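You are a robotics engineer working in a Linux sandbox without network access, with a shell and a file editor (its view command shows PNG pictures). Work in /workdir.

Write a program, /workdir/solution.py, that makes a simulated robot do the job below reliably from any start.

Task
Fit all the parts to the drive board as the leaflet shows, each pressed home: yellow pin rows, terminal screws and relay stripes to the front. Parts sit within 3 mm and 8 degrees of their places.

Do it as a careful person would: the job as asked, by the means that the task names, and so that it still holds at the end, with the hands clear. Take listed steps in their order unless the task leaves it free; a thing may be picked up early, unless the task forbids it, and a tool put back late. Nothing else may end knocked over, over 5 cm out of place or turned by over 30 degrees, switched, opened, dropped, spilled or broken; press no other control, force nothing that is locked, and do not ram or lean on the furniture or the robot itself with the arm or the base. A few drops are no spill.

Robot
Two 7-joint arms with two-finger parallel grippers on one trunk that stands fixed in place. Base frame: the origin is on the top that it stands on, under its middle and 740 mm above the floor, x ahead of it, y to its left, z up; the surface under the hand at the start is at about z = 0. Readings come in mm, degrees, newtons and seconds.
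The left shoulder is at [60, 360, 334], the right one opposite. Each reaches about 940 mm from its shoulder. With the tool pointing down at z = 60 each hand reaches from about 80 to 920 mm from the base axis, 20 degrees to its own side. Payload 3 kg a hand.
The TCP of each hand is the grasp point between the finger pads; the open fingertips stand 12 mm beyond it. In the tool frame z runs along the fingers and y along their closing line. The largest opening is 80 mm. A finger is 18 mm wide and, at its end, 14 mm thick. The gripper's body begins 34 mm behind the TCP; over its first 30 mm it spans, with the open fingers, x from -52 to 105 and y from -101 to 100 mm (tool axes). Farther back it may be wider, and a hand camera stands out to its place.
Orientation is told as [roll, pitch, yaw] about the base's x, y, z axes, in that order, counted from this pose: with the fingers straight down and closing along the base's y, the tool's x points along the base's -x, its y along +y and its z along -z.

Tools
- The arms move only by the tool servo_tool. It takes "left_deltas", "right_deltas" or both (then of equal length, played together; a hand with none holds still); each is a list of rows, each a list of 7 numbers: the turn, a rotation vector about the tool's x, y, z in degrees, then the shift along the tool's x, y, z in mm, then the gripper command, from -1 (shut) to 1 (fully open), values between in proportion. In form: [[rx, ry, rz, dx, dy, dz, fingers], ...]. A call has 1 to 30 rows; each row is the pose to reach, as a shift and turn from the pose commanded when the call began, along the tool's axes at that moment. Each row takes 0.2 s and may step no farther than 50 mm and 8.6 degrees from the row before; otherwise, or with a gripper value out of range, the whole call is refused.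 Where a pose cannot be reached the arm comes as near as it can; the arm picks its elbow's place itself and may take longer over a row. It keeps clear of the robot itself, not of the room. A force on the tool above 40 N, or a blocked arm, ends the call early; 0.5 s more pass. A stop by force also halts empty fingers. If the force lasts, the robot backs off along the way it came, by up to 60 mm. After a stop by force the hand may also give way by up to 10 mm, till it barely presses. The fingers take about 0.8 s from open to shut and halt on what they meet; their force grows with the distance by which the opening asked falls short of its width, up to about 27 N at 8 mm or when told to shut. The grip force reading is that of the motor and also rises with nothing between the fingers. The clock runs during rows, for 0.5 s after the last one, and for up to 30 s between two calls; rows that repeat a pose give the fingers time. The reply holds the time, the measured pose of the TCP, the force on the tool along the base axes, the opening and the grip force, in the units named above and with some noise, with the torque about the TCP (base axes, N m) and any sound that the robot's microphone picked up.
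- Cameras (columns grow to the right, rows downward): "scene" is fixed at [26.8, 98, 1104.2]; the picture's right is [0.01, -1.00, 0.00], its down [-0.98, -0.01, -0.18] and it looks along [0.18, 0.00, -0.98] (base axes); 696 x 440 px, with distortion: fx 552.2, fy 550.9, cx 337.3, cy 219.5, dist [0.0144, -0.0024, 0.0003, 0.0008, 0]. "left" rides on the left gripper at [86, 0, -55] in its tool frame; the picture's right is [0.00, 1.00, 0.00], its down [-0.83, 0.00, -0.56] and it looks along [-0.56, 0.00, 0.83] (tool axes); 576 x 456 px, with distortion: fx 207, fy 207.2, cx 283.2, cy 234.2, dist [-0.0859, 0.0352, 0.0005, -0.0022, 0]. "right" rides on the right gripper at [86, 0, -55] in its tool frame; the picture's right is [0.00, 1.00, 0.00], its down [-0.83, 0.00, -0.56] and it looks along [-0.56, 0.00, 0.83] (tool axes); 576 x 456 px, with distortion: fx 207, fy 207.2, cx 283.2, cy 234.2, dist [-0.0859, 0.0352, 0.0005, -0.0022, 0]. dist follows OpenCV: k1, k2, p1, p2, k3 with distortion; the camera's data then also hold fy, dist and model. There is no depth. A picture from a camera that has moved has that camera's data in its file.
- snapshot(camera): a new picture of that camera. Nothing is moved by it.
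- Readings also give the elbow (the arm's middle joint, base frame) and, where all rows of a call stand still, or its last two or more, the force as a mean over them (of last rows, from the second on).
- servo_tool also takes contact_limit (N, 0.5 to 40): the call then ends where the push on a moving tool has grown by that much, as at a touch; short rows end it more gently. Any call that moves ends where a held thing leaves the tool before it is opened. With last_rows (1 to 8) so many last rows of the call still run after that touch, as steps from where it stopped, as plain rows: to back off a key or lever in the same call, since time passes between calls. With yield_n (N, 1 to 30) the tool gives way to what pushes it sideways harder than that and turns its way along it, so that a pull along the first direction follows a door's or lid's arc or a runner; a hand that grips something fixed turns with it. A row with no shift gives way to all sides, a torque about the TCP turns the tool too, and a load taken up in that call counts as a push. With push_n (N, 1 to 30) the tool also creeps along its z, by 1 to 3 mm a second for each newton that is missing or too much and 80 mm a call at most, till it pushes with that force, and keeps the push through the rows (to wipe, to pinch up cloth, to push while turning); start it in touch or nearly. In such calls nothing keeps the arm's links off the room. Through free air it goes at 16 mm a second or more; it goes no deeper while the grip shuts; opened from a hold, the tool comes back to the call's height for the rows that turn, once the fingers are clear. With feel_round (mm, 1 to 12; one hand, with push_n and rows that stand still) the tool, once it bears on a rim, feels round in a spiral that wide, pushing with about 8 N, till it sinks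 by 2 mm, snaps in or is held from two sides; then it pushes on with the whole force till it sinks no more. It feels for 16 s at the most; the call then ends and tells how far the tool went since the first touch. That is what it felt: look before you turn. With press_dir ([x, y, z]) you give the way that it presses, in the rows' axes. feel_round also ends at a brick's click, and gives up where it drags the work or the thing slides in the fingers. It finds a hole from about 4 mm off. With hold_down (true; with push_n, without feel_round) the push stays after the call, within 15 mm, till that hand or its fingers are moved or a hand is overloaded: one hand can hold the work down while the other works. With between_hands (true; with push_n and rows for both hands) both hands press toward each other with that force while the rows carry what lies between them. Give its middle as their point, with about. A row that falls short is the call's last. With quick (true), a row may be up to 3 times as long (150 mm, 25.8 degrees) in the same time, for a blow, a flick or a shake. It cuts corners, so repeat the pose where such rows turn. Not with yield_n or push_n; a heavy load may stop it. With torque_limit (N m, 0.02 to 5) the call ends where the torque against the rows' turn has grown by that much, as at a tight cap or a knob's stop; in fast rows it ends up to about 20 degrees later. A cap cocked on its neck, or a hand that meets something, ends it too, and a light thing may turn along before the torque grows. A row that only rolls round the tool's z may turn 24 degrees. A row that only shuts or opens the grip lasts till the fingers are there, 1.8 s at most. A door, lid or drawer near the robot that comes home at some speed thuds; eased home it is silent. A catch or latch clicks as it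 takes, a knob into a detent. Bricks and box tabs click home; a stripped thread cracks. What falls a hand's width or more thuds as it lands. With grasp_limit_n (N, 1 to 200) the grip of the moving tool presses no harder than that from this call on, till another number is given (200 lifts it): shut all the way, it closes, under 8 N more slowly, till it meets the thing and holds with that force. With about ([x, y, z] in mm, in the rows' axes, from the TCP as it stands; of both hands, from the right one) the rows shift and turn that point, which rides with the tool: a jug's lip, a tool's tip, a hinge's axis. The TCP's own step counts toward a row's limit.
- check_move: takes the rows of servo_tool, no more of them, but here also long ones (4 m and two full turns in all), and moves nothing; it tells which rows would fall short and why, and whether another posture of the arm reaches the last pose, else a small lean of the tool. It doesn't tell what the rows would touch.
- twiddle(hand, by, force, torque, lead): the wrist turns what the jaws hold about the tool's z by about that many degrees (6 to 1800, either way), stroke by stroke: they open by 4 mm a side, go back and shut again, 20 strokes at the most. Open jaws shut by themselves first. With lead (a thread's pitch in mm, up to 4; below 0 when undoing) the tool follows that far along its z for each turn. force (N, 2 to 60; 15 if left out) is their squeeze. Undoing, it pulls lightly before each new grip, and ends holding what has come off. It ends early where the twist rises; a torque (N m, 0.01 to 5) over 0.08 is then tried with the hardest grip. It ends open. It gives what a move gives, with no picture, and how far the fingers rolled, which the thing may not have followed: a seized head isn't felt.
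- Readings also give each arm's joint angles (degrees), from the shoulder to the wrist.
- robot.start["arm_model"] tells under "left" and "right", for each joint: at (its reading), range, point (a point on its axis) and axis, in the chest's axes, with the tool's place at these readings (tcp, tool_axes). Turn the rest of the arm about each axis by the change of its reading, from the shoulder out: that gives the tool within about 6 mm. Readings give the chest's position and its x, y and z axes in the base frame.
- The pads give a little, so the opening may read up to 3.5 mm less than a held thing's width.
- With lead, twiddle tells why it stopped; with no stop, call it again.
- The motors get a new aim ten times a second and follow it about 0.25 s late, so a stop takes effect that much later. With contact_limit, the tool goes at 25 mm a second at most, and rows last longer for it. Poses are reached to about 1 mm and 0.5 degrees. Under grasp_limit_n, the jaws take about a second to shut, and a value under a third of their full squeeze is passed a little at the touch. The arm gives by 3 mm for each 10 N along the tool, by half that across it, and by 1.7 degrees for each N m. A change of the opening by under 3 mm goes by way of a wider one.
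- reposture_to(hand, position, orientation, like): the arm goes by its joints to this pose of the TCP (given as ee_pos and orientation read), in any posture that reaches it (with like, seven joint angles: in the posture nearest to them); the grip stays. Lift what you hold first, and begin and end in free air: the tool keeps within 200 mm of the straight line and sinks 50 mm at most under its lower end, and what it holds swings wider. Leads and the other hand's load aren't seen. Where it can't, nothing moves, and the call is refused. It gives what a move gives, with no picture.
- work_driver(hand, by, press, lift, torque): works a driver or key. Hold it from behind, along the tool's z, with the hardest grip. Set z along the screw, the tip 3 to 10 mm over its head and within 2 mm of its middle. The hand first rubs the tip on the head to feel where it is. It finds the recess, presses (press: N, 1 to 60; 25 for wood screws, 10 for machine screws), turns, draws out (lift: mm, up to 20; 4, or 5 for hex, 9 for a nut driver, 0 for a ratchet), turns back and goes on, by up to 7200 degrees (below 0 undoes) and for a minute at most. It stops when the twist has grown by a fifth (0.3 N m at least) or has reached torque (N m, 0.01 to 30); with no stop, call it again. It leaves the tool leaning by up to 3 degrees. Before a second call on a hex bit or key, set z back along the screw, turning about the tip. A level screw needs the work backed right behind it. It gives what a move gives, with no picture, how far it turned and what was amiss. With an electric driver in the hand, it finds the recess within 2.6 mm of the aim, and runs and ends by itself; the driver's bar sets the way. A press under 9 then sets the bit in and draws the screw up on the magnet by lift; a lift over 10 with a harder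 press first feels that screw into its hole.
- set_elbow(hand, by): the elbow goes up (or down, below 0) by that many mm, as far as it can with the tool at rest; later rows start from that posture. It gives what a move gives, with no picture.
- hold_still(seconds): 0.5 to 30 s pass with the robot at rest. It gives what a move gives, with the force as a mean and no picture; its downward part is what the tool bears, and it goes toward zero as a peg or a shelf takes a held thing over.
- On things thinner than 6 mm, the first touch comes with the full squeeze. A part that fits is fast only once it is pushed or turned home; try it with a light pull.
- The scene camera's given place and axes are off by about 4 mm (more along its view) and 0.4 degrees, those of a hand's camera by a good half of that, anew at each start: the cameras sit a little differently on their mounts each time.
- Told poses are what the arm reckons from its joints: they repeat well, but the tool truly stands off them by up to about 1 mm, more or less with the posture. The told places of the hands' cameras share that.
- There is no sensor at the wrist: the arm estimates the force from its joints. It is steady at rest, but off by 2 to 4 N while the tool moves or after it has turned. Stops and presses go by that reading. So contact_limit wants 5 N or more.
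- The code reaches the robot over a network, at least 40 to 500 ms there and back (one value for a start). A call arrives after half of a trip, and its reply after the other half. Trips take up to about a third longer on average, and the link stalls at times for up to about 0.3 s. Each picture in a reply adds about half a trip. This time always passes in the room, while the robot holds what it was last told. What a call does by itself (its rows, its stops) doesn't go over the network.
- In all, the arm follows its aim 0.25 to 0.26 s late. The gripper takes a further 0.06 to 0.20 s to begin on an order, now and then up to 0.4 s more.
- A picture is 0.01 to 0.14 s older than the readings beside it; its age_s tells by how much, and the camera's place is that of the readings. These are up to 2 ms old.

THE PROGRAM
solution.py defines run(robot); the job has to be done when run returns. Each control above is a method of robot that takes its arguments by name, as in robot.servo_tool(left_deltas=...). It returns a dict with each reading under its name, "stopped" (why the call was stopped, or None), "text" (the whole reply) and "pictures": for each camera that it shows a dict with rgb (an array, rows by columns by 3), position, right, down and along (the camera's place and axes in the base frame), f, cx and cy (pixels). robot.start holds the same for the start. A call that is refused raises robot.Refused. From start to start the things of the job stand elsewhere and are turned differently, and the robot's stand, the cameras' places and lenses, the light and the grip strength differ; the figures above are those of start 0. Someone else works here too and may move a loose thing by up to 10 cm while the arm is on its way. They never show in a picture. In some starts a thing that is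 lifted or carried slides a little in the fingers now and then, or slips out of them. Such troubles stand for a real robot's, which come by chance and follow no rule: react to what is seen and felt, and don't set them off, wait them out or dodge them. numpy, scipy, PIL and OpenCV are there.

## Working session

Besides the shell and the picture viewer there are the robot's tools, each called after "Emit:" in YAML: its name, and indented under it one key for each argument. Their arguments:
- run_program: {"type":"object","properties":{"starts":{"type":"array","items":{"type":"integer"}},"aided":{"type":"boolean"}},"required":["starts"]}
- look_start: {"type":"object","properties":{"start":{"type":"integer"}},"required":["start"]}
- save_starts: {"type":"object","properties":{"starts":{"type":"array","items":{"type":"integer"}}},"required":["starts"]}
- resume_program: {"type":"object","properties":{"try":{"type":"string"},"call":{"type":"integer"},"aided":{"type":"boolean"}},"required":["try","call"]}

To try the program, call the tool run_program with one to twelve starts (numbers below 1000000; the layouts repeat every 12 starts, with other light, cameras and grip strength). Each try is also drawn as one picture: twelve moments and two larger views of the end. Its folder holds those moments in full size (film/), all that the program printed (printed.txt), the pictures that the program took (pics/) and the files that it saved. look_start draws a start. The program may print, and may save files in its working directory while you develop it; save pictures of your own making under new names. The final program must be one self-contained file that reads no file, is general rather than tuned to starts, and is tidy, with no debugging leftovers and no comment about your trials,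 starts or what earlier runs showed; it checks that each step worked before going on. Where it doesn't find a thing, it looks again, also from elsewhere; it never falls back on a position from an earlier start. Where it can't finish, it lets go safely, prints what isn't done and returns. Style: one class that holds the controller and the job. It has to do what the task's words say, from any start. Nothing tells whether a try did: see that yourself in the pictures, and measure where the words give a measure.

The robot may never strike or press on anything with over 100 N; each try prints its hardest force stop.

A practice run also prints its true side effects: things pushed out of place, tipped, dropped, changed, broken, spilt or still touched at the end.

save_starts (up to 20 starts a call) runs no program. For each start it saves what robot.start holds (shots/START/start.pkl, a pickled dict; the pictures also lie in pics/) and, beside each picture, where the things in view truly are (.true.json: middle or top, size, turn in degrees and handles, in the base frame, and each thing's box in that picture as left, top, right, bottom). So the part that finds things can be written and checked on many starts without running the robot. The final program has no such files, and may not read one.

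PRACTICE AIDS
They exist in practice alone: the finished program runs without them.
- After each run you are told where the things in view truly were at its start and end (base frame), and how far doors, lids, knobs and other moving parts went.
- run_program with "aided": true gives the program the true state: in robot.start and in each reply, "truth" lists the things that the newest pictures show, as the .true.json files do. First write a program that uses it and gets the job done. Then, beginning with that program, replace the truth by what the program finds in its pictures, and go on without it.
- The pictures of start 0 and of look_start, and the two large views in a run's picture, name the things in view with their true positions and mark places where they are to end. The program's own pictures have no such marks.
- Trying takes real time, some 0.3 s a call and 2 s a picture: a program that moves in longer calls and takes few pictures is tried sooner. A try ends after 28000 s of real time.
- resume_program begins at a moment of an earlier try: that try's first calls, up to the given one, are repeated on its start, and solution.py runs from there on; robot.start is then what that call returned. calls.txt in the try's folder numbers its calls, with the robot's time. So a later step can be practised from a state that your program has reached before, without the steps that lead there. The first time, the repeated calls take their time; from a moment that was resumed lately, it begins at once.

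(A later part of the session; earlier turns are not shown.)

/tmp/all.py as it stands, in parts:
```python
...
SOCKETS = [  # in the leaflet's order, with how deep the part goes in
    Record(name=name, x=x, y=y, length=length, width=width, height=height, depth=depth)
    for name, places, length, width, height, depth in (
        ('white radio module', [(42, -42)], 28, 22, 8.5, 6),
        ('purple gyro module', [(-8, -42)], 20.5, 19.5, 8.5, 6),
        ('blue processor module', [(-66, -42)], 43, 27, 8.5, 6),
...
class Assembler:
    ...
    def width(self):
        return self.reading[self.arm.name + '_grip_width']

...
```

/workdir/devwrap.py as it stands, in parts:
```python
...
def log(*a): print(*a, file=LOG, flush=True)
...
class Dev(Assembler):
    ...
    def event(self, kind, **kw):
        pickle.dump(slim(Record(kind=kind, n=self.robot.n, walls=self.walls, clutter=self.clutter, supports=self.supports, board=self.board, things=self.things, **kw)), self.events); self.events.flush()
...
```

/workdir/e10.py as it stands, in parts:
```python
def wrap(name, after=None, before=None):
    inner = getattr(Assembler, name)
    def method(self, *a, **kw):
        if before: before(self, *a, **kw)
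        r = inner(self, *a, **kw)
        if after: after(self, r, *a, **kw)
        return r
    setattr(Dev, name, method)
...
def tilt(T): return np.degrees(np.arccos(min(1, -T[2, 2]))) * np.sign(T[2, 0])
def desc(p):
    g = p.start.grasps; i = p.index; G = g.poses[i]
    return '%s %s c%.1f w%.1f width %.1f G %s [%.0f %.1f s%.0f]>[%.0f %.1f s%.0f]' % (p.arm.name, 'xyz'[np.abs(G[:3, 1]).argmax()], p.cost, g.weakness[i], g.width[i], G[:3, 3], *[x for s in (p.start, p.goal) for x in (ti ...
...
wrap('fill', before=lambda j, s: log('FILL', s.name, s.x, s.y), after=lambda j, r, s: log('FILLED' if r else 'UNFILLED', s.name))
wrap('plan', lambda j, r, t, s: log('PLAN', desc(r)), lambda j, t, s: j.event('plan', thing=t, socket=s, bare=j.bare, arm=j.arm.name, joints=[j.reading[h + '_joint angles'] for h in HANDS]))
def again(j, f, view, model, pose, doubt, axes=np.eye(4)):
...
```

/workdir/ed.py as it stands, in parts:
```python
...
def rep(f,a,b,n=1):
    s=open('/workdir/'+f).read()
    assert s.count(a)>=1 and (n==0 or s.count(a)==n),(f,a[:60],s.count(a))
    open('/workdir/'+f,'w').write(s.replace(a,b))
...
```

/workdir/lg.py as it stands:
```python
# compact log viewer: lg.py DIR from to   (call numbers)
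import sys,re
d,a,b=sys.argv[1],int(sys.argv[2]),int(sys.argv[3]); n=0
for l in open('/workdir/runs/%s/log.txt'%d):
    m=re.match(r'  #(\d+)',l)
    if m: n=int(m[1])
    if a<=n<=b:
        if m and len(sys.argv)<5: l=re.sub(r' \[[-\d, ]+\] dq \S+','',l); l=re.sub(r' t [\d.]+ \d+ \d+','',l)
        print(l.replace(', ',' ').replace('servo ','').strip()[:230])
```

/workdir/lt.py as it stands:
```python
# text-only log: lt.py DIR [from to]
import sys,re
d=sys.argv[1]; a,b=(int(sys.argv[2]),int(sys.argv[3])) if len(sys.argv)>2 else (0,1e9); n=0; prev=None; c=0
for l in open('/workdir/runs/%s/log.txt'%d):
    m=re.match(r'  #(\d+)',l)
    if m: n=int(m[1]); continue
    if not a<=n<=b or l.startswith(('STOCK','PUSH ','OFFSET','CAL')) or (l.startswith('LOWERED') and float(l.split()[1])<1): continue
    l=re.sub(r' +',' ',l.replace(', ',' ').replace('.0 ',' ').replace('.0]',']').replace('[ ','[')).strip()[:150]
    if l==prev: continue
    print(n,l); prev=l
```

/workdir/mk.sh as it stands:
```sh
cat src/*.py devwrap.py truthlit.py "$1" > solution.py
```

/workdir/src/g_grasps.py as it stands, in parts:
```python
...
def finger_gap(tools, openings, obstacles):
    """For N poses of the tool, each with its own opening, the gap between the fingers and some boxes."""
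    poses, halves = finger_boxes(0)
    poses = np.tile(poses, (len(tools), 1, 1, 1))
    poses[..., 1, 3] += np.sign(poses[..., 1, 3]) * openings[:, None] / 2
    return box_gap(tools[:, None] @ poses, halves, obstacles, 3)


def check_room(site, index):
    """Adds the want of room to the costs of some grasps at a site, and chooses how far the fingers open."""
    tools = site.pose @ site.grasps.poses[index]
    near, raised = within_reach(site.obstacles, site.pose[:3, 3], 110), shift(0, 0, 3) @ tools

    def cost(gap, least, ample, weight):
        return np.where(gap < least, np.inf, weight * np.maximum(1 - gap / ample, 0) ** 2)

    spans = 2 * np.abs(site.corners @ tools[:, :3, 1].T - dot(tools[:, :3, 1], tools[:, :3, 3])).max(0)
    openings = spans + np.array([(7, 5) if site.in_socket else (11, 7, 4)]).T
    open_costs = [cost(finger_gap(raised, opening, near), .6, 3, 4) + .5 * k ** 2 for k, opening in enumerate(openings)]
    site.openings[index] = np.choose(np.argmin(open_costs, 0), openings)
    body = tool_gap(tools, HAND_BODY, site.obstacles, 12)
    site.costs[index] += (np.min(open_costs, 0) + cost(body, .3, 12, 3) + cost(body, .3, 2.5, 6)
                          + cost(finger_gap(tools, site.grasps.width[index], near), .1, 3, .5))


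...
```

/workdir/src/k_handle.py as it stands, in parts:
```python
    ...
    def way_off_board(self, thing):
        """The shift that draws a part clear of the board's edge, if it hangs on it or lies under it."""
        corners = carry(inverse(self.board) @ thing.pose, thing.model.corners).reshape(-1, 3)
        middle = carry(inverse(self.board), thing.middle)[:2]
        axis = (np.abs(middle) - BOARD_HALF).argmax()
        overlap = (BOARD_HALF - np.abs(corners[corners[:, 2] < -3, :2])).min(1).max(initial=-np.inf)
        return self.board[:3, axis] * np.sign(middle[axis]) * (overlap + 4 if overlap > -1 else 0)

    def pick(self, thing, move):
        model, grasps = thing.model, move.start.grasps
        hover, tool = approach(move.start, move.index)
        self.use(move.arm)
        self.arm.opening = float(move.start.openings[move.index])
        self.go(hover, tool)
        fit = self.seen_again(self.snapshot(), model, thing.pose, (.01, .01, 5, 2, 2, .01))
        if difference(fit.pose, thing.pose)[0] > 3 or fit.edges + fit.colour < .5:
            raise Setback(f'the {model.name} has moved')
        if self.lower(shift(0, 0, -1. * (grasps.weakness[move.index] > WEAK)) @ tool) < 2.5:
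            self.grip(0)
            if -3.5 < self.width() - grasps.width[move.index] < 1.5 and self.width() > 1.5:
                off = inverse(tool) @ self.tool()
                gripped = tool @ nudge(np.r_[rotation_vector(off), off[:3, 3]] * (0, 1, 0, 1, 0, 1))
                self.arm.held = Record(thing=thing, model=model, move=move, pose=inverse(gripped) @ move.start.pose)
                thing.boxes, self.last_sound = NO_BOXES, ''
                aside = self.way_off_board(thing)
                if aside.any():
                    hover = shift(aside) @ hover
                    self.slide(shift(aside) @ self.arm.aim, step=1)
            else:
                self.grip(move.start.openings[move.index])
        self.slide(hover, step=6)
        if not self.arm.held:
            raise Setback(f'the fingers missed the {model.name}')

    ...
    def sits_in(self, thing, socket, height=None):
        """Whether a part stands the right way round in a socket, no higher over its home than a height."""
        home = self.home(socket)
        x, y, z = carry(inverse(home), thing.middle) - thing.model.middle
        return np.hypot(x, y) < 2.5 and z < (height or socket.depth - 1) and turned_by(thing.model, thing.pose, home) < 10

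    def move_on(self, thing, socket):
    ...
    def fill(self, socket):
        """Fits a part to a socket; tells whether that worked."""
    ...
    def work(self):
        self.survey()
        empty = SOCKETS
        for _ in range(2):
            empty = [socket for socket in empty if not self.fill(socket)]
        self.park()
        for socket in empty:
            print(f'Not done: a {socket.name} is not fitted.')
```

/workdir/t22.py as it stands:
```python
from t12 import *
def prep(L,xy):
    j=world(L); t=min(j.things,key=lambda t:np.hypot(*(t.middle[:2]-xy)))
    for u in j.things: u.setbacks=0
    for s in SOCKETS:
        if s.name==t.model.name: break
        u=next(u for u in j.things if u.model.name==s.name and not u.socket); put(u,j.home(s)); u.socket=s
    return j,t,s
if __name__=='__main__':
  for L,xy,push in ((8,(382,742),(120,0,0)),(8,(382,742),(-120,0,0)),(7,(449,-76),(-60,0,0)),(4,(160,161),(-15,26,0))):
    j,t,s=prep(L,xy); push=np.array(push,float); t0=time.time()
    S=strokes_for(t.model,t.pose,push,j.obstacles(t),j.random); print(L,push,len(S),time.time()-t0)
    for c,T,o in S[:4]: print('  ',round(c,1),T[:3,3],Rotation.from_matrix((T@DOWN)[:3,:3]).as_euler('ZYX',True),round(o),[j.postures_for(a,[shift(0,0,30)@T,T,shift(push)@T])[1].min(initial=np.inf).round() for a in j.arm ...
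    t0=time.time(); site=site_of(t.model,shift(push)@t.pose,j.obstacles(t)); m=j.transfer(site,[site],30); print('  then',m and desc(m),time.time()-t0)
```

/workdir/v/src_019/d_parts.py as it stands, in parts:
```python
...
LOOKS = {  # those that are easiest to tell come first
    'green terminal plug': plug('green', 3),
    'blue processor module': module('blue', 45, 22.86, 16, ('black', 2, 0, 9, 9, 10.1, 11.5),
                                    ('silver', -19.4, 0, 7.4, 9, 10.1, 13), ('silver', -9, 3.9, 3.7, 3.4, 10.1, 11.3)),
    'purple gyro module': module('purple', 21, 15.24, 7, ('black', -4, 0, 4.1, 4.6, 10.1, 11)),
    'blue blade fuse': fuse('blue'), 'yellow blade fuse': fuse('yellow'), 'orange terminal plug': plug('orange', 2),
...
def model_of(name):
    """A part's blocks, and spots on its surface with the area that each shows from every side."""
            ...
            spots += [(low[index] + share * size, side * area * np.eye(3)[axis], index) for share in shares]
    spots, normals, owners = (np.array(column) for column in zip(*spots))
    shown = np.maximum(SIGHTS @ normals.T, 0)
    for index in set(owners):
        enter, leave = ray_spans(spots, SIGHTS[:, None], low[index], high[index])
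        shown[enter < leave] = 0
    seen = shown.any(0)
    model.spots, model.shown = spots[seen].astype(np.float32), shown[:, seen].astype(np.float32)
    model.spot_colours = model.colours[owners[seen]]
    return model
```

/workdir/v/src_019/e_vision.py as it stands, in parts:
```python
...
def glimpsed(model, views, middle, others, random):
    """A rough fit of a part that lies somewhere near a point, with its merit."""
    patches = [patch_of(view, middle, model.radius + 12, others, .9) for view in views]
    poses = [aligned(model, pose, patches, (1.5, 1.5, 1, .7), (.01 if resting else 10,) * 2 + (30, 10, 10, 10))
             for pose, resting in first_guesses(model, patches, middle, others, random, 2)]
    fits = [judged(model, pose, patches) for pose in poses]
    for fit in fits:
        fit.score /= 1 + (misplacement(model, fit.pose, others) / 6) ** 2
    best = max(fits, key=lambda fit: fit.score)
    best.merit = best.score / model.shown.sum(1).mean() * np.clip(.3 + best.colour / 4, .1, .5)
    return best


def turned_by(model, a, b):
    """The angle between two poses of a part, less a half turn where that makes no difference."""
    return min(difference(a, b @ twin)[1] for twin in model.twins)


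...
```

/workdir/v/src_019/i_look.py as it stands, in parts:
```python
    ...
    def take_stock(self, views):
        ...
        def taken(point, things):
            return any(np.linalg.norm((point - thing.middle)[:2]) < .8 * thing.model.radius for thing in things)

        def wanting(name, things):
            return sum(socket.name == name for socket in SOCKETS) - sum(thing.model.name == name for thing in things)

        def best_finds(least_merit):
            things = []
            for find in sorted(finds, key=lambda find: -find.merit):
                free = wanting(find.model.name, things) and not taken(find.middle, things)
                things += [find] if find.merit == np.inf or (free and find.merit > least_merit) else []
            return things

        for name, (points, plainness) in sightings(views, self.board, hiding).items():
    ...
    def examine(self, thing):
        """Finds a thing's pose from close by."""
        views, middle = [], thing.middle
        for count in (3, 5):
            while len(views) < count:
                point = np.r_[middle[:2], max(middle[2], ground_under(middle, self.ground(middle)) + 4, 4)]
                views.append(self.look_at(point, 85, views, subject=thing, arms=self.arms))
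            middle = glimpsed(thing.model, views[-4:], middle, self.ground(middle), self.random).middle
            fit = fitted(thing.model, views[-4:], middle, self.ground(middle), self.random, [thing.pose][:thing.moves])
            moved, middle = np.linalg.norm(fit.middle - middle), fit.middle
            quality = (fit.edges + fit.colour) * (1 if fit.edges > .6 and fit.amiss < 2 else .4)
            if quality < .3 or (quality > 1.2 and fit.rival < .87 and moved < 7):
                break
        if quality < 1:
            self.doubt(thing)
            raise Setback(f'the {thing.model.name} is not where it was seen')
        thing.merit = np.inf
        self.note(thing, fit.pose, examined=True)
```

```bash
cd /workdir; python3 lt.py 019_start105 262 330;  python3 lt.py 019_start105 455 520; python3 lg.py 019_start105 480 500 | cut -c1-130
```

```text
270 PUSHED 9.2
270 AGAIN held d [0.1 -0. 0.2] r [-0. -0.9 -0. ] e1.4 c0.2 [275.7 247.8 29. ] [-89.9 0.7] TRUE [276 248 29] -90 1
282 FIT purple gyro module e1.3 c1.4 r0.62 a0 rest [275.4 248. 29.4] [-90.3 0.7] TRUE [275 248 29] -90 0
282 PRESS
292 PUSHED 3.1
298 FIT purple gyro module e1.3 c1.3 r0.66 a0 rest [274.9 247.9 29.4] [-90.4 0. ] TRUE [275 248 29] -90 0
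298 PLAN right y c2.3 w1.7 width 17.8 G [-1. 0. 19.3] [0 0.2 s15]>[0 0.4 s15] SOCKET
304 AGAIN d [0.1 0.1 0. ] r [-0. 0. -0.1] e1.1 c1.3 [274.8 247.8 29.4] [-90.3 0. ] TRUE [275 248 29] -90 0
309 AGAIN held d [0.6 0.2 0.8] r [0. 0.1 0. ] e0.7 c1.1 [278. 247.2 59.2] [-89.9 0.1] TRUE [278 248 59] -90 0
318 PUSHED 7.9 snap
325 FIT purple gyro module e1.1 c1.4 r0.61 a0 rest [277.9 248.4 29.2] [-90.4 0. ] TRUE [278 249 29] -90 1
325 FILLED purple gyro module
325 FILL blue processor module -66 -42
469 FIT red driver module e1.3 c0.9 r0.56 a0 rest [360. 487.5 21.4] [90.2 104.7] TRUE [360 488 21] 90 105
469 PLAN left x c8.3 w3.1 width 9 G [-2. 14.3 22.6] [60 2 s7]>[-45 1.6 s3] SOCKET
475 AGAIN d [0.3 0.2 0.5] r [-0.4 -0. 0.2] e2.1 c1.1 [359.4 487.7 21.4] [89.8 104.7] TRUE [360 488 21] 90 105
483 AGAIN held d [1.5 0.1 1.8] r [-0. 0.7 0. ] e3 c-0.4 [327.7 323.8 62.7] [-89.6 0.8] TRUE [326 324 63] -90 1
494 PUSHED 8.1
494 AGAIN held d [0.3 -0.1 0.4] r [-0. -0.1 0. ] e2 c-0.4 [327. 323.2 34.6] [-89.7 0.3] TRUE [326 323 35] -90 2
506 FIT red driver module e1.3 c1 r0.26 a0 rest [325.3 323.1 35.2] [-90.2 0.3] TRUE [325 323 35] -90 0
506 PLAN right x c1.4 w1.4 width 9 G [-2. 2.8 25.2] [5 0 s18]>[5 0 s17] SOCKET
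511 AGAIN d [0.2 0.3 0. ] r [0.1 0. -0.7] e1.1 c0.5 [325.5 322.8 35.2] [-89.5 0.3] TRUE [325 323 35] -90 0
516 AGAIN held d [0.3 0. 0.5] r [0. 1.4 0. ] e0.6 c0.2 [327.6 324. 65.3] [-89.9 1.4] TRUE [328 324 66] -90 0
#480 l 1 [373.9 484.8 91.7] [-0.1 59.6 0.2] F [-1.2 -1.3 -0.9] w 7.8 36.0
#481 repos l 0 [325.7 402.4 173.6] [-39.2 12.7 -56.5] F [0.3 -3.4 -1.7] w 7.8 36.0
#482 repos l 0 [342.0 325.8 116.5] [-0.1 -45.1 -179.7] F [0.0 -5.1 -0.9] w 7.8 35.8
#483 l 3 [342.1 326.0 76.3] [-0.2 -45.1 -179.5] F [-0.1 -5.8 -1.0] w 7.8 36.1
AGAIN held d [1.5 0.1 1.8] r [-0.   0.7  0. ] e3.0 c-0.4 [327.7 323.8  62.7] [-89.6   0.8] TRUE [326.0 324.0 63.0] -90.0 1
OFFSET [0. 0. 0.] 0
#485 l 4 [342.5 325.8 57.9] [-0.2 -45.8 180.0] F [-0.2 0.7 1.9] w 7.8 36.0
#486 l 4 [342.3 326.1 56.2] [0.2 -46.2 -179.9] F [0.7 1.7 0.4] w 7.8 36.0
PUSH 10 0
#487 l 5 [342.0 326.2 54.0] [0.2 -46.2 -179.9] F [0.3 0.3 0.0] w 7.8 36.2
#488 l 5 [341.8 326.4 52.0] [0.2 -46.2 -179.9] F [-0.8 0.2 -0.3] w 7.8 36.3
#489 l 5 [341.9 325.5 49.1] [0.2 -46.3 -179.9] F [-2.4 -0.9 -0.1] w 7.8 36.0
#490 l 5 [341.8 325.6 48.5] [0.3 -46.3 -179.9] F [-1.4 0.0 4.5] w 7.8 36.2
#491 l 5 [342.0 325.6 48.2] [0.4 -46.5 180.0] F [-3.3 0.3 11.6] w 7.8 35.9
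#492 l 4 [342.1 325.7 48.1] [0.4 -46.6 -180.0] F [-4.1 -0.6 15.8] w 7.8 36.2
#493 l 4 [341.9 325.4 48.1] [0.4 -46.3 180.0] F [-2.6 2.1 18.9] w 7.8 36.0
#494 l 2 [341.6 325.4 48.5] [0.4 -45.8 -180.0] F [1.8 0.6 4.0] w 7.8 35.7
PUSHED 8.1
AGAIN held d [ 0.3 -0.1  0.4] r [-0.  -0.1  0. ] e2.0 c-0.4 [327.  323.2  34.6] [-89.7   0.3] TRUE [326.0 323.0 35.0] -90.0 2
#496 l 1 [341.6 325.5 48.5] [0.4 -45.9 -180.0] F [1.2 0.5 -0.5] w 31.7 0.1
#497 l 4 [340.5 325.3 77.3] [0.4 -45.9 -180.0] F [0.2 0.4 -3.7] w 31.7 0.1
#498 l 3 [291.7 319.0 113.9] [0.3 -45.8 -180.0] F [1.8 -2.4 -2.0] w 0.0 28.1
#500 l 1 [291.7 319.3 123.9] [0.4 -45.8 180.0] F [0.5 -0.7 -2.4] w 0.0 27.6
```

```bash
cd /workdir; python3 lt.py 019_start108 440 580;  python3 lg.py 019_start108 460 465 | cut -c1-150;  python3 lg.py 019_start108 497 501 | cut -c1-150; python3 lt.py 019_start113 640 760
```

```text
441 AGAIN held d [-0.1 0.1 -0.2] r [-0. 0.8 0. ] e1.3 c1.1 [329.3 144.5 65.9] [-90.5 1.1] TRUE [328 143 65] -90 1
450 PUSHED 8.2 snap
457 FIT red driver module e1.1 c0.8 r0.29 a0 rest [329.8 143.3 34.7] [-89.7 0. ] TRUE [328 144 35] -90 2
457 FILLED red driver module
457 FILL yellow blade fuse 90 -46
457 PLAN right x c22 w5.2 width 18.5 G [0. 13. 21.6] [24 4.3 s19]>[24 0.5 s9] skew15 @[335 -65 16] t86
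459 AGAIN d [-0.3 0.1 -0.1] r [-0. -0. 0.1] e1.7 c0.6 [416.8 44.5 2. ] [43. 86.3] TRUE [417 45 2] 43 87
464 SETBACK the fingers missed the yellow blade fuse
472 FIT yellow blade fuse e0 c0 r0.00 a19 [419.5 41.5 -11.9] [-153.5 86.8] TRUE [447 103 2] 154 87
472 SETBACK the yellow blade fuse is not where it was seen
489 FIT yellow blade fuse e2.6 c1.4 r0.00 a0 rest [447.7 102. 1.4] [153. 86.3] TRUE [447 103 2] 154 87
489 PLAN left x c24.4 w5.2 width 18.5 G [0. 14. 12.8] [24 4.1 s23]>[24 0.4 s14] skew-45 @[232 -97 2] t86
495 AGAIN d [0.7 -0.9 0.3] r [-0.1 0. 0.1] e1.2 c1.3 [448.1 103.1 1.4] [152.9 86.3] TRUE [447 103 2] 154 87
500 SETBACK the fingers missed the yellow blade fuse
512 FIT yellow blade fuse e1.9 c1.4 r0.00 a0 rest [425.7 97.4 2. ] [114.5 86.3] TRUE [425 97 2] 116 87
512 PLAN right x c18.6 w2.9 width 18.5 G [0. 12.4 12.2] [19 1.2 s16]>[19 0.6 s25] @[161 -33 2] t86
523 AGAIN d [-0.5 1. -0.2] r [0.5 0. -1.4] e1.5 c0.5 [425.7 96.4 2. ] [115.9 86.3] TRUE [425 97 2] 116 87
528 AGAIN held d [-0.2 0.1 -0.3] r [0. -0.5 -0. ] e1.6 c0.7 [167.4 -39.7 32.1] [45.1 86.8] TRUE [168 -40 32] 46 87
542 FIT yellow blade fuse e1.8 c1.5 r0.00 a0 rest [167.7 -39.5 2. ] [46.8 86.3] TRUE [168 -40 2] 46 87
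542 PLAN left x c9.9 w3.5 width 18.5 G [0. 12.7 19.2] [41 1.2 s13]>[-45 1.4 s115] SOCKET
548 AGAIN d [-0.6 -0.1 -0.5] r [-0.7 -0. 0.8] e2.9 c1.4 [168.2 -40.2 2. ] [45.7 86.3] TRUE [168 -40 2] 46 87
558 AGAIN held d [-0.5 -0. -0.6] r [-0. 1. 0.] e1.3 c1.2 [274.2 49.3 63.4] [89.8 0.9] TRUE [274 50 64] 90 1
569 PUSHED 7.9 snap
579 FIT yellow blade fuse e3 c0.9 r0.00 a0 rest [274.5 49.6 33.3] [89.3 0. ] TRUE [274 50 34] 90 1
579 FILLED yellow blade fuse
579 FILL blue blade fuse 90 -14
#461 r 11 [426.6 38.6 17.0] [0.1 23.5 148.3] F [-0.6 -2.0 1.0] w 31.8 0.0
LOWERED -0.1
#462 r 1 [426.6 38.6 17.0] [0.1 23.5 148.3] F [-0.5 -2.4 0.4] w 0.0 29.9
#463 r 1 [426.6 38.5 17.0] [0.1 23.5 148.3] F [-0.7 -2.3 0.8] w 31.8 0.0
#464 r 6 [426.6 38.7 46.9] [0.1 23.5 148.3] F [-0.3 -0.8 -1.6] w 31.8 0.1
SETBACK the fingers missed the yellow blade fuse
#465 r 13 [365.1 -24.5 43.3] [14.9 -5.4 -154.3] F [-2.0 -3.1 1.0] w 0.0 29.7
#497 l 11 [448.8 104.7 16.2] [0.0 23.5 -161.8] F [0.6 0.5 0.6] w 38.9 0.1
LOWERED -0.1
#498 l 1 [448.8 104.7 16.1] [0.0 23.5 -161.8] F [0.7 0.3 0.6] w 0.0 29.4
#499 l 1 [448.8 104.7 16.1] [0.0 23.5 -161.8] F [0.7 0.2 0.6] w 38.9 0.0
#500 l 5 [448.7 104.8 46.1] [0.0 23.5 -161.8] F [0.0 -0.3 -1.1] w 38.9 0.2
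SETBACK the fingers missed the yellow blade fuse
#501 l 3 [416.7 104.9 108.6] [0.1 23.5 -161.8] F [0.8 -0.4 -0.2] w 0.0 29.3
644 AGAIN held d [-0.2 0.2 -0.3] r [0. 0.1 -0. ] e2.2 c1.5 [232.2 -7.9 46.7] [-90. 86.] TRUE [232 -8 47] 90 87
657 FIT red blade fuse e2.2 c1.7 r0.00 a0 rest [232.6 -8.2 17.2] [-90.4 86.3] TRUE [233 -8 17] 90 87
657 PLAN left x c10.8 w3.4 width 18.5 G [-0. -12.2 19.8] [51 3.6 s14]>[-35 2.1 s22] SOCKET
663 AGAIN d [0.1 0.8 0.2] r [1.6 -0. -1.3] e0.6 c-1.6 [232.4 -7.4 17.2] [-88.4 86.3] TRUE [233 -8 17] 90 87
663 SETBACK the red blade fuse has moved
669 FIT red blade fuse e1.5 c1.8 r0.00 a0 rest [232.5 -8.3 17.3] [-89.2 86.3] TRUE [233 -8 17] 90 87
669 PLAN left x c10.7 w3.4 width 18.5 G [-0. -12.2 19.8] [51 3.5 s14]>[-35 2.1 s23] SOCKET
674 AGAIN d [0.2 0.7 0.3] r [0.5 -0. -0.4] e0.9 c-1 [232.2 -7.6 17.3] [-88.5 86.3] TRUE [233 -8 17] 90 87
674 SETBACK the red blade fuse has moved
680 FIT red blade fuse e1.4 c1.8 r0.00 a0 rest [232.7 -8.3 17.4] [-89.7 86.3] TRUE [233 -8 17] 90 87
680 PLAN left x c10.7 w3.4 width 18.5 G [-0. -12.2 19.8] [51 3.5 s14]>[-35 2.1 s22] SOCKET
685 AGAIN d [0.3 0.5 0.3] r [-0. 0. 0.] e1 c-0 [232.3 -7.8 17.4] [-89.7 86.3] TRUE [233 -8 17] 90 87
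691 AGAIN held d [0.1 -0. 0.1] r [-0. 1.1 0. ] e2.4 c0.9 [337.4 149.6 62.5] [90.1 1.1] TRUE [337 150 63] -90 1
702 PUSHED 8.3 snap
709 FIT red blade fuse e1.9 c1.7 r0.00 a0 rest [338.1 149.9 33.6] [90.1 0. ] TRUE [338 150 33] -90 0
709 FILLED red blade fuse
709 FILL orange terminal plug 90 54
709 PLAN left y c2.7 w1.3 width 12.7 G [-3. -0.4 22.7] [-0 0.1 s8]>[-0 0.1 s22] SOCKET
711 AGAIN d [-0.1 0.2 -0. ] r [-0. 0. 0.8] e2.3 c1.6 [440.1 20.4 9.7] [13.5 0. ] TRUE [440 21 10] 14 0
716 AGAIN held d [-0.2 -0.4 -0.2] r [-0. -0. -0.] e1.9 c1.3 [373. 150.1 61.8] [-89.7 0.5] TRUE [373 150 62] -89 1
726 PUSHED 9.6 snap
737 FIT orange terminal plug e2.1 c1.7 r0.71 a0 rest [373.3 150. 32.1] [-89.6 0. ] TRUE [374 150 32] -90 0
737 FILLED orange terminal plug
737 FILL green terminal plug -84 54
745 FIT green terminal plug e1.4 c1.6 r0.71 a0 rest [251.5 99. 15.9] [-120.4 0. ] TRUE [252 99 16] -120 0
745 PLAN right y c3.2 w1 width 12.7 G [-0. -0.4 22.7] [-0 0 s13]>[-0 0.1 s21] SOCKET
753 AGAIN d [0.7 0.5 -0. ] r [0. -0. 0.9] e0.9 c1 [252.3 99.4 15.9] [-121.3 0. ] TRUE [252 99 16] -120 0
758 AGAIN held d [0.3 -0.1 0.4] r [-0. 0.9 0. ] e0.6 c0.6 [373.8 324.1 61.7] [-90. 0.9] TRUE [374 324 62] -90 0
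```

```bash
cd /workdir; python3 lt.py 019_start108 | grep -n -A9 "FILL blue proc" | head -14; n=$(python3 lt.py 019_start108 | grep "left the tool" | head -1 | cut -d' ' -f1); python3 lg.py 019_start108 $((n-5)) $n | cut -c1-170; python3 lt.py 018_start96 | grep -A12 "FILL blue proc" | head -14;  grep STOCK runs/019_start107/log.txt | head -20; python3 lt.py 019_start107 | grep -i "blue"; cat v/t21.txt
```

```text
22:241 FILL blue processor module -66 -42
23-247 FIT blue processor module e1.5 c1.3 r0.48 a0 [225.6 228.2 19.5] [-19. 3.9] TRUE [225 228 20] -19 5
24-247 PLAN right y c2.7 w1.6 width 25.4 G [-0.2 0. 19.3] [-1 0 s20]>[-5 0.4 s13] SOCKET
25-249 AGAIN d [-0.5 0.3 0. ] r [0. 0. 0.] e1.2 c1.2 [225. 228.1 19.5] [-19.1 3.9] TRUE [225 228 20] -19 5
26-254 SETBACK the right arm stopped: stopped in row 4 (right hand): the held thing left the tool; the commanded pose is now the measured one
27-275 FIT blue processor module e1.5 c1.3 r0.49 a0 [218.7 228.4 9.5] [-32.2 14.6] TRUE [218 228 10] -32 15
28-275 PLAN right y c2.8 w1.6 width 25.4 G [-0.2 0. 19.3] [-15 0.1 s15]>[-5 0.4 s13] SOCKET
29-277 AGAIN d [0.3 0.1 -0.1] r [0. 0. 0.] e1.2 c1.2 [218.9 228.1 9.5] [-32.2 14.6] TRUE [218 228 10] -32 15
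30-282 AGAIN held d [0.2 -0.1 0.3] r [-0. -0.7 -0.1] e1.4 c1.1 [279.3 205.8 60.2] [-89.9 0.6] TRUE [278 206 60] -90 1
31-295 PUSHED 8.4 snap
#249 r 7 [224.5 228.4 63.6] [-0.2 -1.1 161.2] F [6.0 2.0 0.1] w 35.9 0.1
AGAIN  d [-0.5  0.3  0. ] r [0. 0. 0.] e1.2 c1.2 [225.  228.1  19.5] [-19.1   3.9] TRUE [225.0 228.0 20.0] -19.0 5
#251 r 11 [224.4 228.3 33.8] [-0.3 -1.0 161.2] F [-0.7 -0.6 2.9] w 35.9 0.1
LOWERED 0.4
#252 r 1 [224.3 228.4 33.8] [-0.3 -1.0 161.2] F [-0.4 -0.2 2.8] w 24.4 37.8
#253 r 7 [223.4 228.3 33.5] [-0.5 -0.6 161.0] F [9.2 3.2 2.5] w 24.4 38.3
#254 r 5 [218.1 228.3 47.0] [-0.3 -1.0 161.2] F [-1.7 -0.5 2.6] w 0.0 30.1 stopped in row 4 (right hand): the held thing left the tool; the commanded pose is now the meas
SETBACK the right arm stopped: stopped in row 4 (right hand): the held thing left the tool; the commanded pose is now the measured one
255 FILL blue processor module -66 -42
264 FIT blue processor module e1.5 c1.2 r0.52 a0 [224.5 228.7 19.2] [-19.1 4.1] TRUE [225 228 20] -19 5
264 PLAN right y c2.1 w1.6 width 25.4 G [-0.2 0. 19.3] [-1 0 s16]>[-5 0.4 s13] SOCKET
266 AGAIN d [-0.1 -0.2 0. ] r [0. 0. 0.2] e1.1 c0.9 [224.5 228.9 19.2] [-19.2 4.1] TRUE [225 228 20] -19 5
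270 SETBACK the right arm stopped: stopped in row 5 (right hand): the held thing left the tool; the commanded pose is now the measured one
285 FIT blue processor module e1.6 c1.1 r0.57 a0 [223.8 229.7 19.2] [-22.1 4.9] TRUE [224 229 20] -22 5
285 PLAN right y c2.1 w1.6 width 25.4 G [-0.2 0. 19.3] [-2 0 s15]>[-5 0.4 s13] SOCKET
287 AGAIN d [-0.2 0.2 -0. ] r [-0. -0. -0.2] e1.1 c0.9 [223.6 229.6 19.2] [-21.9 4.9] TRUE [224 229 20] -22 5
291 SETBACK the right arm stopped: stopped in row 5 (right hand): the held thing left the tool; the commanded pose is now the measured one
308 FIT blue processor module e1.3 c1.1 r0.47 a0 rest [203.5 225.3 6.2] [-29.8 0. ] TRUE [204 225 7] -29 0
308 PLAN right y c2.1 w1.6 width 25.4 G [-0.2 0. 19.3] [-5 0 s15]>[-5 0.4 s13] SOCKET
310 AGAIN d [-0.1 0.1 0. ] r [-0. -0. -0.1] e1.1 c1 [203.4 225.3 6.2] [-29.6 0. ] TRUE [204 225 7] -29 0
315 AGAIN held d [0.3 0. 0.3] r [0. -0.8 0. ] e1.3 c1.1 [277.4 206.6 59.8] [-90. 0.6] TRUE [278 207 60] -90 0
STOCK yellow blade fuse [ 202.4 -148.2    0.6] 5.1
STOCK red blade fuse [456.   12.4   1.6] 4.6
STOCK blue blade fuse [170.5 210.8   9.4] 3.5
STOCK orange terminal plug [172.8 -95.8   7.9] 3.5
STOCK blue processor module [181.2 213.3   6.7] 3.3
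STOCK green terminal plug [434.6 215.4   9.7] 3.3
STOCK black relay [377.1 -21.   22. ] 3.2
STOCK green terminal plug [157.9 -33.5   9.7] 3.2
STOCK green terminal plug [205.8 -67.    7.9] 3.2
STOCK white radio module [144.5 520.    7.1] 2.5
STOCK black relay [381.6 110.8  22.6] 2.4
STOCK purple gyro module [138.8 475.9   4.3] 2.4
STOCK red driver module [304.8 393.2   9.7] 1.9
STOCK red driver module [440.9 586.6   8.6] 1.6
STOCK red driver module [327.8 611.    9.4] 1.4
STOCK purple gyro module [309.8 461.8  19.8] 3.6
STOCK red driver module [440.5 587.2   9.8] 2.0
STOCK red driver module [304.7 393.9  11.8] 2.0
STOCK red driver module [327.4 611.5  10.4] 1.7
STOCK black relay [411.3  80.9   9. ] 3.0
331 FILL blue processor module -66 -42
379 SETBACK no blue processor module is to be seen
379 UNFILLED blue processor module
659 FILL blue blade fuse 90 -14
672 FIT blue blade fuse e1 c-0.1 r0.84 a5 [169.4 220.8 11.2] [52.8 97.5] TRUE [454 171 2] 55 87
682 FIT blue blade fuse e1 c0.1 r0.00 a1 [169.2 222.8 9.4] [68.1 108.6] TRUE [454 171 2] 55 87
690 SETBACK the fingers missed the blue blade fuse
701 FIT blue blade fuse e1.3 c0.1 r0.91 a4 [168. 218.2 10.6] [-109.6 99.8] TRUE [454 171 2] 55 87
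709 FIT blue blade fuse e1.2 c0.2 r0.78 a4 [169.8 220.8 10.8] [53. 95.5] TRUE [454 171 2] 55 87
709 SETBACK the blue blade fuse is not where it was seen
729 FIT blue blade fuse e0.7 c0.3 r0.00 a4 [190.3 207.4 12. ] [69.5 107.6] TRUE [454 171 2] 55 87
737 FIT blue blade fuse e0.7 c0.5 r0.00 a4 [189.3 206.9 10.6] [73.7 97.9] TRUE [454 171 2] 55 87
737 SETBACK the blue blade fuse is not where it was seen
757 FIT blue blade fuse e0.6 c0.4 r0.73 a0 rest [196.7 201. 10. ] [-113.9 0. ] TRUE [454 171 2] 55 87
761 FIT blue blade fuse e0.4 c0.5 r0.92 a1 rest [197.6 202. 6.6] [-115.8 0. ] TRUE [454 171 2] 55 87
761 SETBACK the blue blade fuse is not where it was seen
812 FIT blue blade fuse e1.3 c1.8 r0.00 a0 rest [453.7 171.8 1.8] [-124.3 86.3] TRUE [454 171 2] 55 87
839 FIT blue blade fuse e2.3 c1.7 r0.00 a0 rest [262.7 25. 16.4] [-134.8 86.3] TRUE [262 25 17] 44 87
876 FIT blue blade fuse e1.4 c1.7 r0.00 a0 rest [306.2 150.9 33.3] [90.9 0. ] TRUE [306 151 34] -90 1
876 FILLED blue blade fuse
1185 FILL blue processor module -66 -42
1195 FIT blue processor module e1.3 c1 r0.54 a0 rest [180.2 213.5 5.9] [-28.7 0. ] TRUE [180 213 7] -29 0
1234 FIT blue processor module e1.1 c1.2 r0.38 a0 rest [277.7 307.1 30.2] [-89.5 0. ] TRUE [278 307 31] -90 0
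1234 FILLED blue processor module
```

```bash
cd /workdir; cat > fs.py <<'E'
# stats of FIT lines: fs.py RUN..
import re,glob,sys,numpy as np,collections
D=collections.defaultdict(list)
for r in sys.argv[1:]:
  for f in glob.glob('runs/%s_start*/log.txt'%r):
    for l in open(f):
        m=re.match(r'FIT (.*) e(\S+) c(\S+) r(\S+) a(\S+) (rest)? ?\[(.*?)\] \[(.*?)\] TRUE \[(.*?)\]',l)
        if m:
            d=np.linalg.norm(np.array(m[7].split(),float)-np.array(m[9].split(','),float))
            D[m[1].split()[-1] if 'module' not in m[1] else m[1],d<3.5].append((float(m[2]),float(m[3]),int(m[5])))
for k in sorted(D):
    v=sorted(D[k],key=lambda x:(x[0]+x[1])*(1 if k[1] else -1)); print(k,len(v),' '.join('%.1f/%.1f/%d'%x for x in v[:7]),'minc',min(x[1] for x in v))
E
python3 fs.py 016 017 018 019; cat v/t21.txt
```

```text
('blue processor module', np.True_) 23 1.1/1.0/0 1.3/1.0/0 1.1/1.2/0 1.5/0.8/0 1.2/1.2/0 1.3/1.1/0 1.3/1.1/0 minc 0.8
('fuse', np.False_) 18 2.1/1.3/0 2.2/1.0/1 2.3/0.5/1 2.3/0.4/1 1.0/1.1/0 1.0/1.1/0 1.4/0.4/0 minc -0.1
('fuse', np.True_) 79 1.1/1.3/1 1.3/1.5/0 1.8/1.0/0 1.1/1.7/0 1.1/1.7/0 1.2/1.7/0 1.7/1.2/0 minc 0.9
('plug', np.True_) 78 0.9/0.3/0 1.0/0.3/0 0.9/0.7/0 1.0/0.7/0 1.3/0.4/0 1.3/0.5/0 1.3/0.5/0 minc 0.3
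('purple gyro module', np.False_) 3 1.0/-0.3/0 0.9/-0.5/0 0.0/0.0/17 minc -0.5
('purple gyro module', np.True_) 31 0.9/0.7/0 0.8/1.0/0 1.0/1.1/0 1.2/0.9/0 1.1/1.1/0 0.9/1.3/0 1.0/1.2/0 minc 0.7
('red driver module', np.False_) 1 0.2/-1.4/20 minc -1.4
('red driver module', np.True_) 72 0.9/0.2/1 1.0/0.6/0 1.0/0.6/0 1.0/0.7/0 1.2/0.5/0 1.1/0.6/0 1.1/0.6/0 minc 0.2
('relay', np.True_) 39 0.9/0.6/0 0.8/0.8/0 0.8/0.8/0 0.9/0.7/0 0.9/0.8/0 0.8/0.9/0 0.9/0.8/0 minc 0.6
('white radio module', np.False_) 1 -0.0/-1.8/27 minc -1.8
('white radio module', np.True_) 20 0.7/1.6/0 0.8/1.7/0 0.9/1.7/0 1.0/1.7/0 1.0/1.7/0 1.1/1.7/0 1.5/1.3/0 minc 1.3
```

```bash
cd /workdir; grep -H "^FIT.*fuse" runs/01[6-9]_start*/log.txt | grep "e2.1 c1.3\|e2.2 c1.0\|e2.3 c0.[45]\|e1.0 c1.1" | cut -c6-170; cat t14.py | head -30;  cat v/t21.txt; ps aux | grep t21 | head -3
```

```text
018_start101/log.txt:FIT yellow blade fuse e2.3 c0.4 r0.88 a1 rest [279.8 144.   12.3] [89.3  0. ] TRUE [154.0, 83.0, 2.0] 134.0 87
018_start101/log.txt:FIT yellow blade fuse e1.0 c1.1 r0.63 a0  [268.7 148.5  19.1] [87.2 11.7] TRUE [154.0, 83.0, 2.0] 134.0 87
018_start101/log.txt:FIT yellow blade fuse e2.2 c1.0 r0.88 a1  [267.5 155.6  12.2] [89.5  8.2] TRUE [154.0, 83.0, 2.0] 134.0 87
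018_start101/log.txt:FIT yellow blade fuse e1.0 c1.1 r0.85 a0  [268.8 147.4  17.2] [89.2  2.2] TRUE [154.0, 83.0, 2.0] 134.0 87
018_start101/log.txt:FIT yellow blade fuse e2.1 c1.3 r0.82 a0  [275.  155.3  18.8] [-179.8   89.6] TRUE [154.0, 83.0, 2.0] 134.0 87
018_start101/log.txt:FIT yellow blade fuse e2.3 c0.5 r0.00 a1 rest [279.6 155.2  12.3] [89.6  0. ] TRUE [154.0, 83.0, 2.0] 134.0 87
# offline take_stock test: t14.py RUN [starts]
from t12 import *
import dev
from t17 import state
def job(d):
    L=startno(d)%12; fat=fatten(d); e=fat(next(e for e in loadall(d+'/events.pk') if e.kind in('survey','stock')))
    j=world(L) if e.kind=='survey' else state(d,e.n); j.things=[]; V=e.near if e.kind=='survey' else e.views; t0=time.time(); j.take_stock(V); o=[]; dt=time.time()-t0
    hid=joined(j.fixed,j.clutter); S=sightings(V,j.board,hid)
    for t in j.things:
        u=min((u for u in TR[L] if u['name']==t.model.name),key=lambda u:np.linalg.norm(t.middle-u['centre'])); dd=np.linalg.norm(t.middle-u['centre'])
        if dd>8: o.append('   off %s %s %.1f %s'%(t.model.name,t.middle.round(),t.merit,u['centre']))
    for u in TR[L]:
        if u['name'] in LOOKS and not any(t.model.name==u['name'] and np.linalg.norm(t.middle-u['centre'])<20 for t in j.things):
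            P,pl=S[u['name']]; k=np.linalg.norm((P-u['centre'])[:,:2],axis=1).argmin(); sh=nearest_views(V,P[k],joined(hid,j.walls,j.supports)); f=sh and glimpsed(model_of(u['name']),sh,P[k],j.ground(P[k]),j.random)
            o.append('   miss %s %s sight %s pl %.1f rank %d views %d %s'%(u['name'],u['centre'],P[k].round(),pl[k],(pl>pl[k]).sum(),len(sh),f and (f.middle.round(),round(f.merit,1),round(f.edges,1),round(f.colour,1))))
    print('\n'.join(['L%d %d %.0fs %s'%(L,len(j.things),dt,np.sort([t.merit for t in j.things])[:4].round(1))]+o),flush=True)
Pool(2).map(job,[d for d in rundirs(int(sys.argv[1])) if len(sys.argv)<3 or str(startno(d)%12) in sys.argv[2:]],1)
```

```bash
cd /workdir; cat > a.py <<'E'
from ed import *
rep('src/g_grasps.py',"cost(finger_gap(tools, site.grasps.width[index], near), .1, 3, .5))","cost(finger_gap(tools, site.grasps.width[index] - 3 * site.in_socket, near), .1, 3, .5))")
rep('src/k_handle.py',"(overlap + 4 if overlap > -1 else 0)","(overlap + 11 if overlap > -1 else 0)")
rep('src/k_handle.py',"or fit.edges + fit.colour < .5:","or fit.edges + max(fit.colour, 0) < .5:")
rep('src/k_handle.py',"""        return np.hypot(x, y) < 2.5 and z < (height or socket.depth - 1) and turned_by(thing.model, thing.pose, home) < 10
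""","""        return (np.hypot(x, y) < (2.8 if thing.snapped else 1.3) and z < (height or socket.depth - 1)
                and turned_by(thing.model, thing.pose, home) < 10)
""")
rep('src/i_look.py',"""            quality = (fit.edges + fit.colour) * (1 if fit.edges > .6 and fit.amiss < 2 else .4)
""","""            quality = (fit.edges + fit.colour) * (1 if fit.edges > .6 and fit.amiss < 2 else .4)
            quality /= 1.8 if 'fuse' in thing.model.name else 1  # so plain a shape fits much else fairly well
""")
rep('src/i_look.py',"""        def best_finds(least_merit):
            things = []
            for find in sorted(finds, key=lambda find: -find.merit):
                free = wanting(find.model.name, things) and not taken(find.middle, things)
""","""        def best_finds(least_merit):
            things = []
            for find in sorted(finds, key=lambda find: -find.merit):
                larger = [other for other in finds if other.model.colours[0] == find.model.colours[0]
                          and other.model.area > find.model.area * max(find.merit / max(other.merit, .1), 1)]
                free = wanting(find.model.name, things) and not taken(find.middle, things + larger)
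""")
rep('src/e_vision.py',"best.score / model.shown.sum(1).mean() *","best.score / model.area *")
rep('src/d_parts.py',"    model.spot_colours = model.colours[owners[seen]]\n","    model.spot_colours, model.area = model.colours[owners[seen]], shown.sum(1).mean()\n")
rep('src/k_handle.py',"""        empty = SOCKETS
        for _ in range(2):
            empty = [socket for socket in empty if not self.fill(socket)]
""","""        empty = [socket for socket in SOCKETS if not (self.fill(socket) or self.fill(socket))]
        empty = [socket for socket in empty if not self.fill(socket)]
""")
rep('e10.py',"wrap('plan', lambda j, r, t, s: log('PLAN', desc(r)), lambda j, t, s: j.event(","wrap('pick', before=lambda j, t, m: log('PLAN', desc(m)))\nwrap('shove', before=lambda j, t, k: log('NUDGE', t.model.name, t.middle, k.arm.name, k.push, 'c%.1f o%.0f t%.0f' % (k.cost, k.opening, tilt(k.way[1]))))\nwrap('move_on', before=lambda j, t, s: j.event(")
E
python3 a.py; python3 -c "
from dev import *
print({n:round(model_of(n).area) for n in LOOKS})"; sleep 500; cat v/t21.txt
```

```text
{'green terminal plug': 322, 'blue processor module': 670, 'purple gyro module': 257, 'blue blade fuse': 209, 'yellow blade fuse': 209, 'orange terminal plug': 240, 'white radio module': 402, 'red blade fuse': 209, 'black relay': 752, 'red driver module': 299}
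L4 white radi [385 678   6]  93c 43s | l y c12.2 w1.2 [0 0.0 s9]>[0 0.0 s18] @[312 648  14] t0 | l x c8.0 w2.4 [-10 0.1 s9]>[-10 0.3 s144] !swung
L4 purple gyr [127 614   6]  57c 35s | l x c10.4 w2.3 [-5 0.0 s116]>[-5 0.5 s156] !swung
L4 blue proce [189 699  21]  69c 17s | l x c7.8 w2.3 [-5 0.0 s43]>[-5 0.4 s136] !swung
L4 red driver [378 545  11]  68c 16s | l y c6.3 w2.1 [10 0.4 s28]>[10 0.1 s124] !swung
L4 yellow bla [406 314   2]  111c 25s | SHOVE r [-20. -35.   0.] c11.3 o79 t-2 | r x c20.7 w3.0 [21 1.3 s16]>[21 0.7 s24] @[216  97  16] t86 | l x c9.7 w3.3 [-36 1.1 s14]>[50 3.1 s43] !swung
L4 blue blade [36 98  2]  69c 11s | r x c17.7 w3.3 [-9 1.1 s88]>[-9 0.5 s14] @[216  97  16] t86 | l x c8.0 w3.6 [46 1.3 s25]>[-40 1.0 s27]
L4 red blade  [160 161   2]  81c 31s | SHOVE r [-10.  39.   0.] c12.5 o77 t10 | r x c22.8 w3.9 [-11 0.9 s16]>[-11 0.4 s14] @[200 145  16] t86 | l x c13.0 w4.0 [51 3.9 s14]>[-35 0.8 s122]
L4 green term [403 409  10]  44c 15s | l y c6.6 w1.3 [30 0.8 s119]>[30 0.6 s45] !swung
L4 green term [479 195  10]  49c 8s | l x c4.2 w1.3 [-25 0.3 s24]>[-25 0.4 s30] !swung
L4 calls 930 repost 283 slack -3 time 267
L6 white radi [208 607   6]  136c 106s | l x c35.0 w2.7 [-5 0.4 s87]>[-5 0.3 s40] @[264 648  27] t180 | l y c29.3 w2.3 [-30 1.5 s163]>[70 2.9 s118] @[232  78  28] t80 !swung | l y c7.9 w3.2 [-19 0.2 s15]>[50 2.0 s55]
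L6 purple gyr [305 584  20]  53c 15s | l y c6.9 w1.7 [-5 0.0 s51]>[-5 0.4 s124] !swung
L6 blue proce [443 633   6]  56c 21s | l y c6.7 w1.6 [0 0.1 s28]>[0 0.4 s124] !swung
L6 red driver [205 564  11]  55c 12s | l y c8.7 w1.8 [-0 0.0 s97]>[-0 0.1 s135] !swung
L6 red driver [242 737   5]  90c 22s | l x c20.1 w3.0 [-26 2.8 s104]>[50 1.3 s30] @[232  72  14] t0 !swung | r y c4.2 w1.8 [-0 0.0 s21]>[-0 0.1 s18]
L6 yellow bla [411 336   6]  71c 20s | l z c20.4 w4.8 [11 0.6 s5]>[11 0.2 s42] @[232  63  21] t92 | r x c9.4 w3.2 [56 3.3 s47]>[-30 0.6 s14] !swung
L6 blue blade [456 148   2]  70c 23s | SHOVE r [-40.   0.   0.] c12.2 o45 t-18 | r x c20.9 w2.9 [16 1.0 s13]>[16 0.4 s14] @[145  97   2] t86 | r x c10.6 w4.0 [51 3.9 s14]>[-35 0.9 s14]
L6 red blade  [383 115   2]  63c 15s | r x c15.8 w2.7 [-1 1.8 s11]>[-1 0.1 s14] @[232  63  16] t86 | r x c9.2 w4.1 [51 1.7 s35]>[-35 1.7 s14] !swung
L6 calls 872 repost 220 slack 0 time 282
```

```bash
cd /workdir; sleep 60; tail -n +20 v/t21.txt; for d in runs/019_*; do grep '  #' $d/log.txt | tail -1 | sed 's/.* t / t /'; done; python3 t14.py 19 11; sh mk.sh e10.py; df -h /workdir | tail -1; du -sh runs
```

```text
 t 2333.3 1846 454 
 t 1930.8 1614 407 
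 t 2756.2 2241 657 
 t 1893.6 1612 434 
 t 2032.7 1791 517 
L11 15 78s [1.4 1.5 1.9 2.4]
/dev/vda        252G  3.7G   78G   5% /
2.2G	runs
```

```bash
cd /workdir; while pgrep -f t21.py >/dev/null; do sleep 3; done; tail -n +20 v/t21.txt
```

```text
Not done: a blue processor module is not fitted.
L7 white radi [185 658   6]  59c 35s !t arm finds no way there(look_at<examine) | l y c12.5 w2.4 [-5 0.8 s87]>[-5 2.6 s122] !swung
L7 blue proce [ 84 582   6] FAIL 67c 260s !t arm finds no way there(look_at<examine) | l x c13.6 w2.3 [-5 0.1 s196]>[-5 0.4 s174] !t arm finds no way there(pick<pick) | l x c14.2 w2.3 [-10 0.1 s248]>[-10 0.4 s144] | SHOVE l [-35. -20.   0.] c17.9 o64 t3 | SHOVE l [-39.  10.   0.] c18.7 o46 t-37 !t arm finds no way there(shove<shove)
L7 red driver [366 526  11]  57c 23s | l y c7.2 w2.2 [0 0.3 s42]>[0 0.1 s128] !swung !way to its parking place(use<look_at)
L7 red blade  [ 42 218   2]  89c 44s | SHOVE r [39. 10.  0.] c21.4 o79 t-29 | r x c23.2 w3.4 [-31 1.4 s57]>[-31 0.8 s38] @[255 -15  16] t86 | r x c10.4 w3.2 [56 3.6 s25]>[-30 1.9 s13]
L7 green term [449 -76  10]  74c 95s | SHOVE l [-40.   0.   0.] c11.0 o75 t-9 | r y c8.8 w1.9 [30 1.7 s38]>[30 1.7 s17]
L7 calls 860 repost 230 slack -3 time 688
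L5 purple gyr [132 468   5]  83c 154s | l x c20.5 w2.7 [45 2.0 s155]>[45 1.0 s20] skew30 @[232 -72  14] t0 !swung | r y c5.4 w1.7 [5 0.0 s56]>[5 0.4 s15]
L5 red driver [447 417  11]  53c 9s | l x c5.6 w2.0 [-35 1.5 s11]>[-35 0.9 s3] !swung
L5 yellow bla [153  82   2]  52c 8s | l x c14.8 w3.5 [41 2.1 s100]>[-45 1.4 s188] !swung
L5 blue blade [445 -49   2]  65c 13s | l x c17.1 w2.8 [-4 0.8 s10]>[-4 0.3 s34] @[225 -79  16] t86 !swung | r x c9.6 w3.4 [-31 1.4 s10]>[55 2.5 s42]
L5 red blade  [401  29   2]  65c 14s | l x c21.4 w2.9 [1 3.7 s8]>[1 0.1 s14] @[232 -81  16] t86 !swung | r x c11.2 w4.0 [51 3.9 s14]>[-35 1.1 s18]
L5 orange ter [440  21  10]  28c 5s | r y c2.7 w1.3 [-5 0.0 s10]>[-5 0.1 s19] !swung
L5 calls 730 repost 166 slack 0 time 269
```

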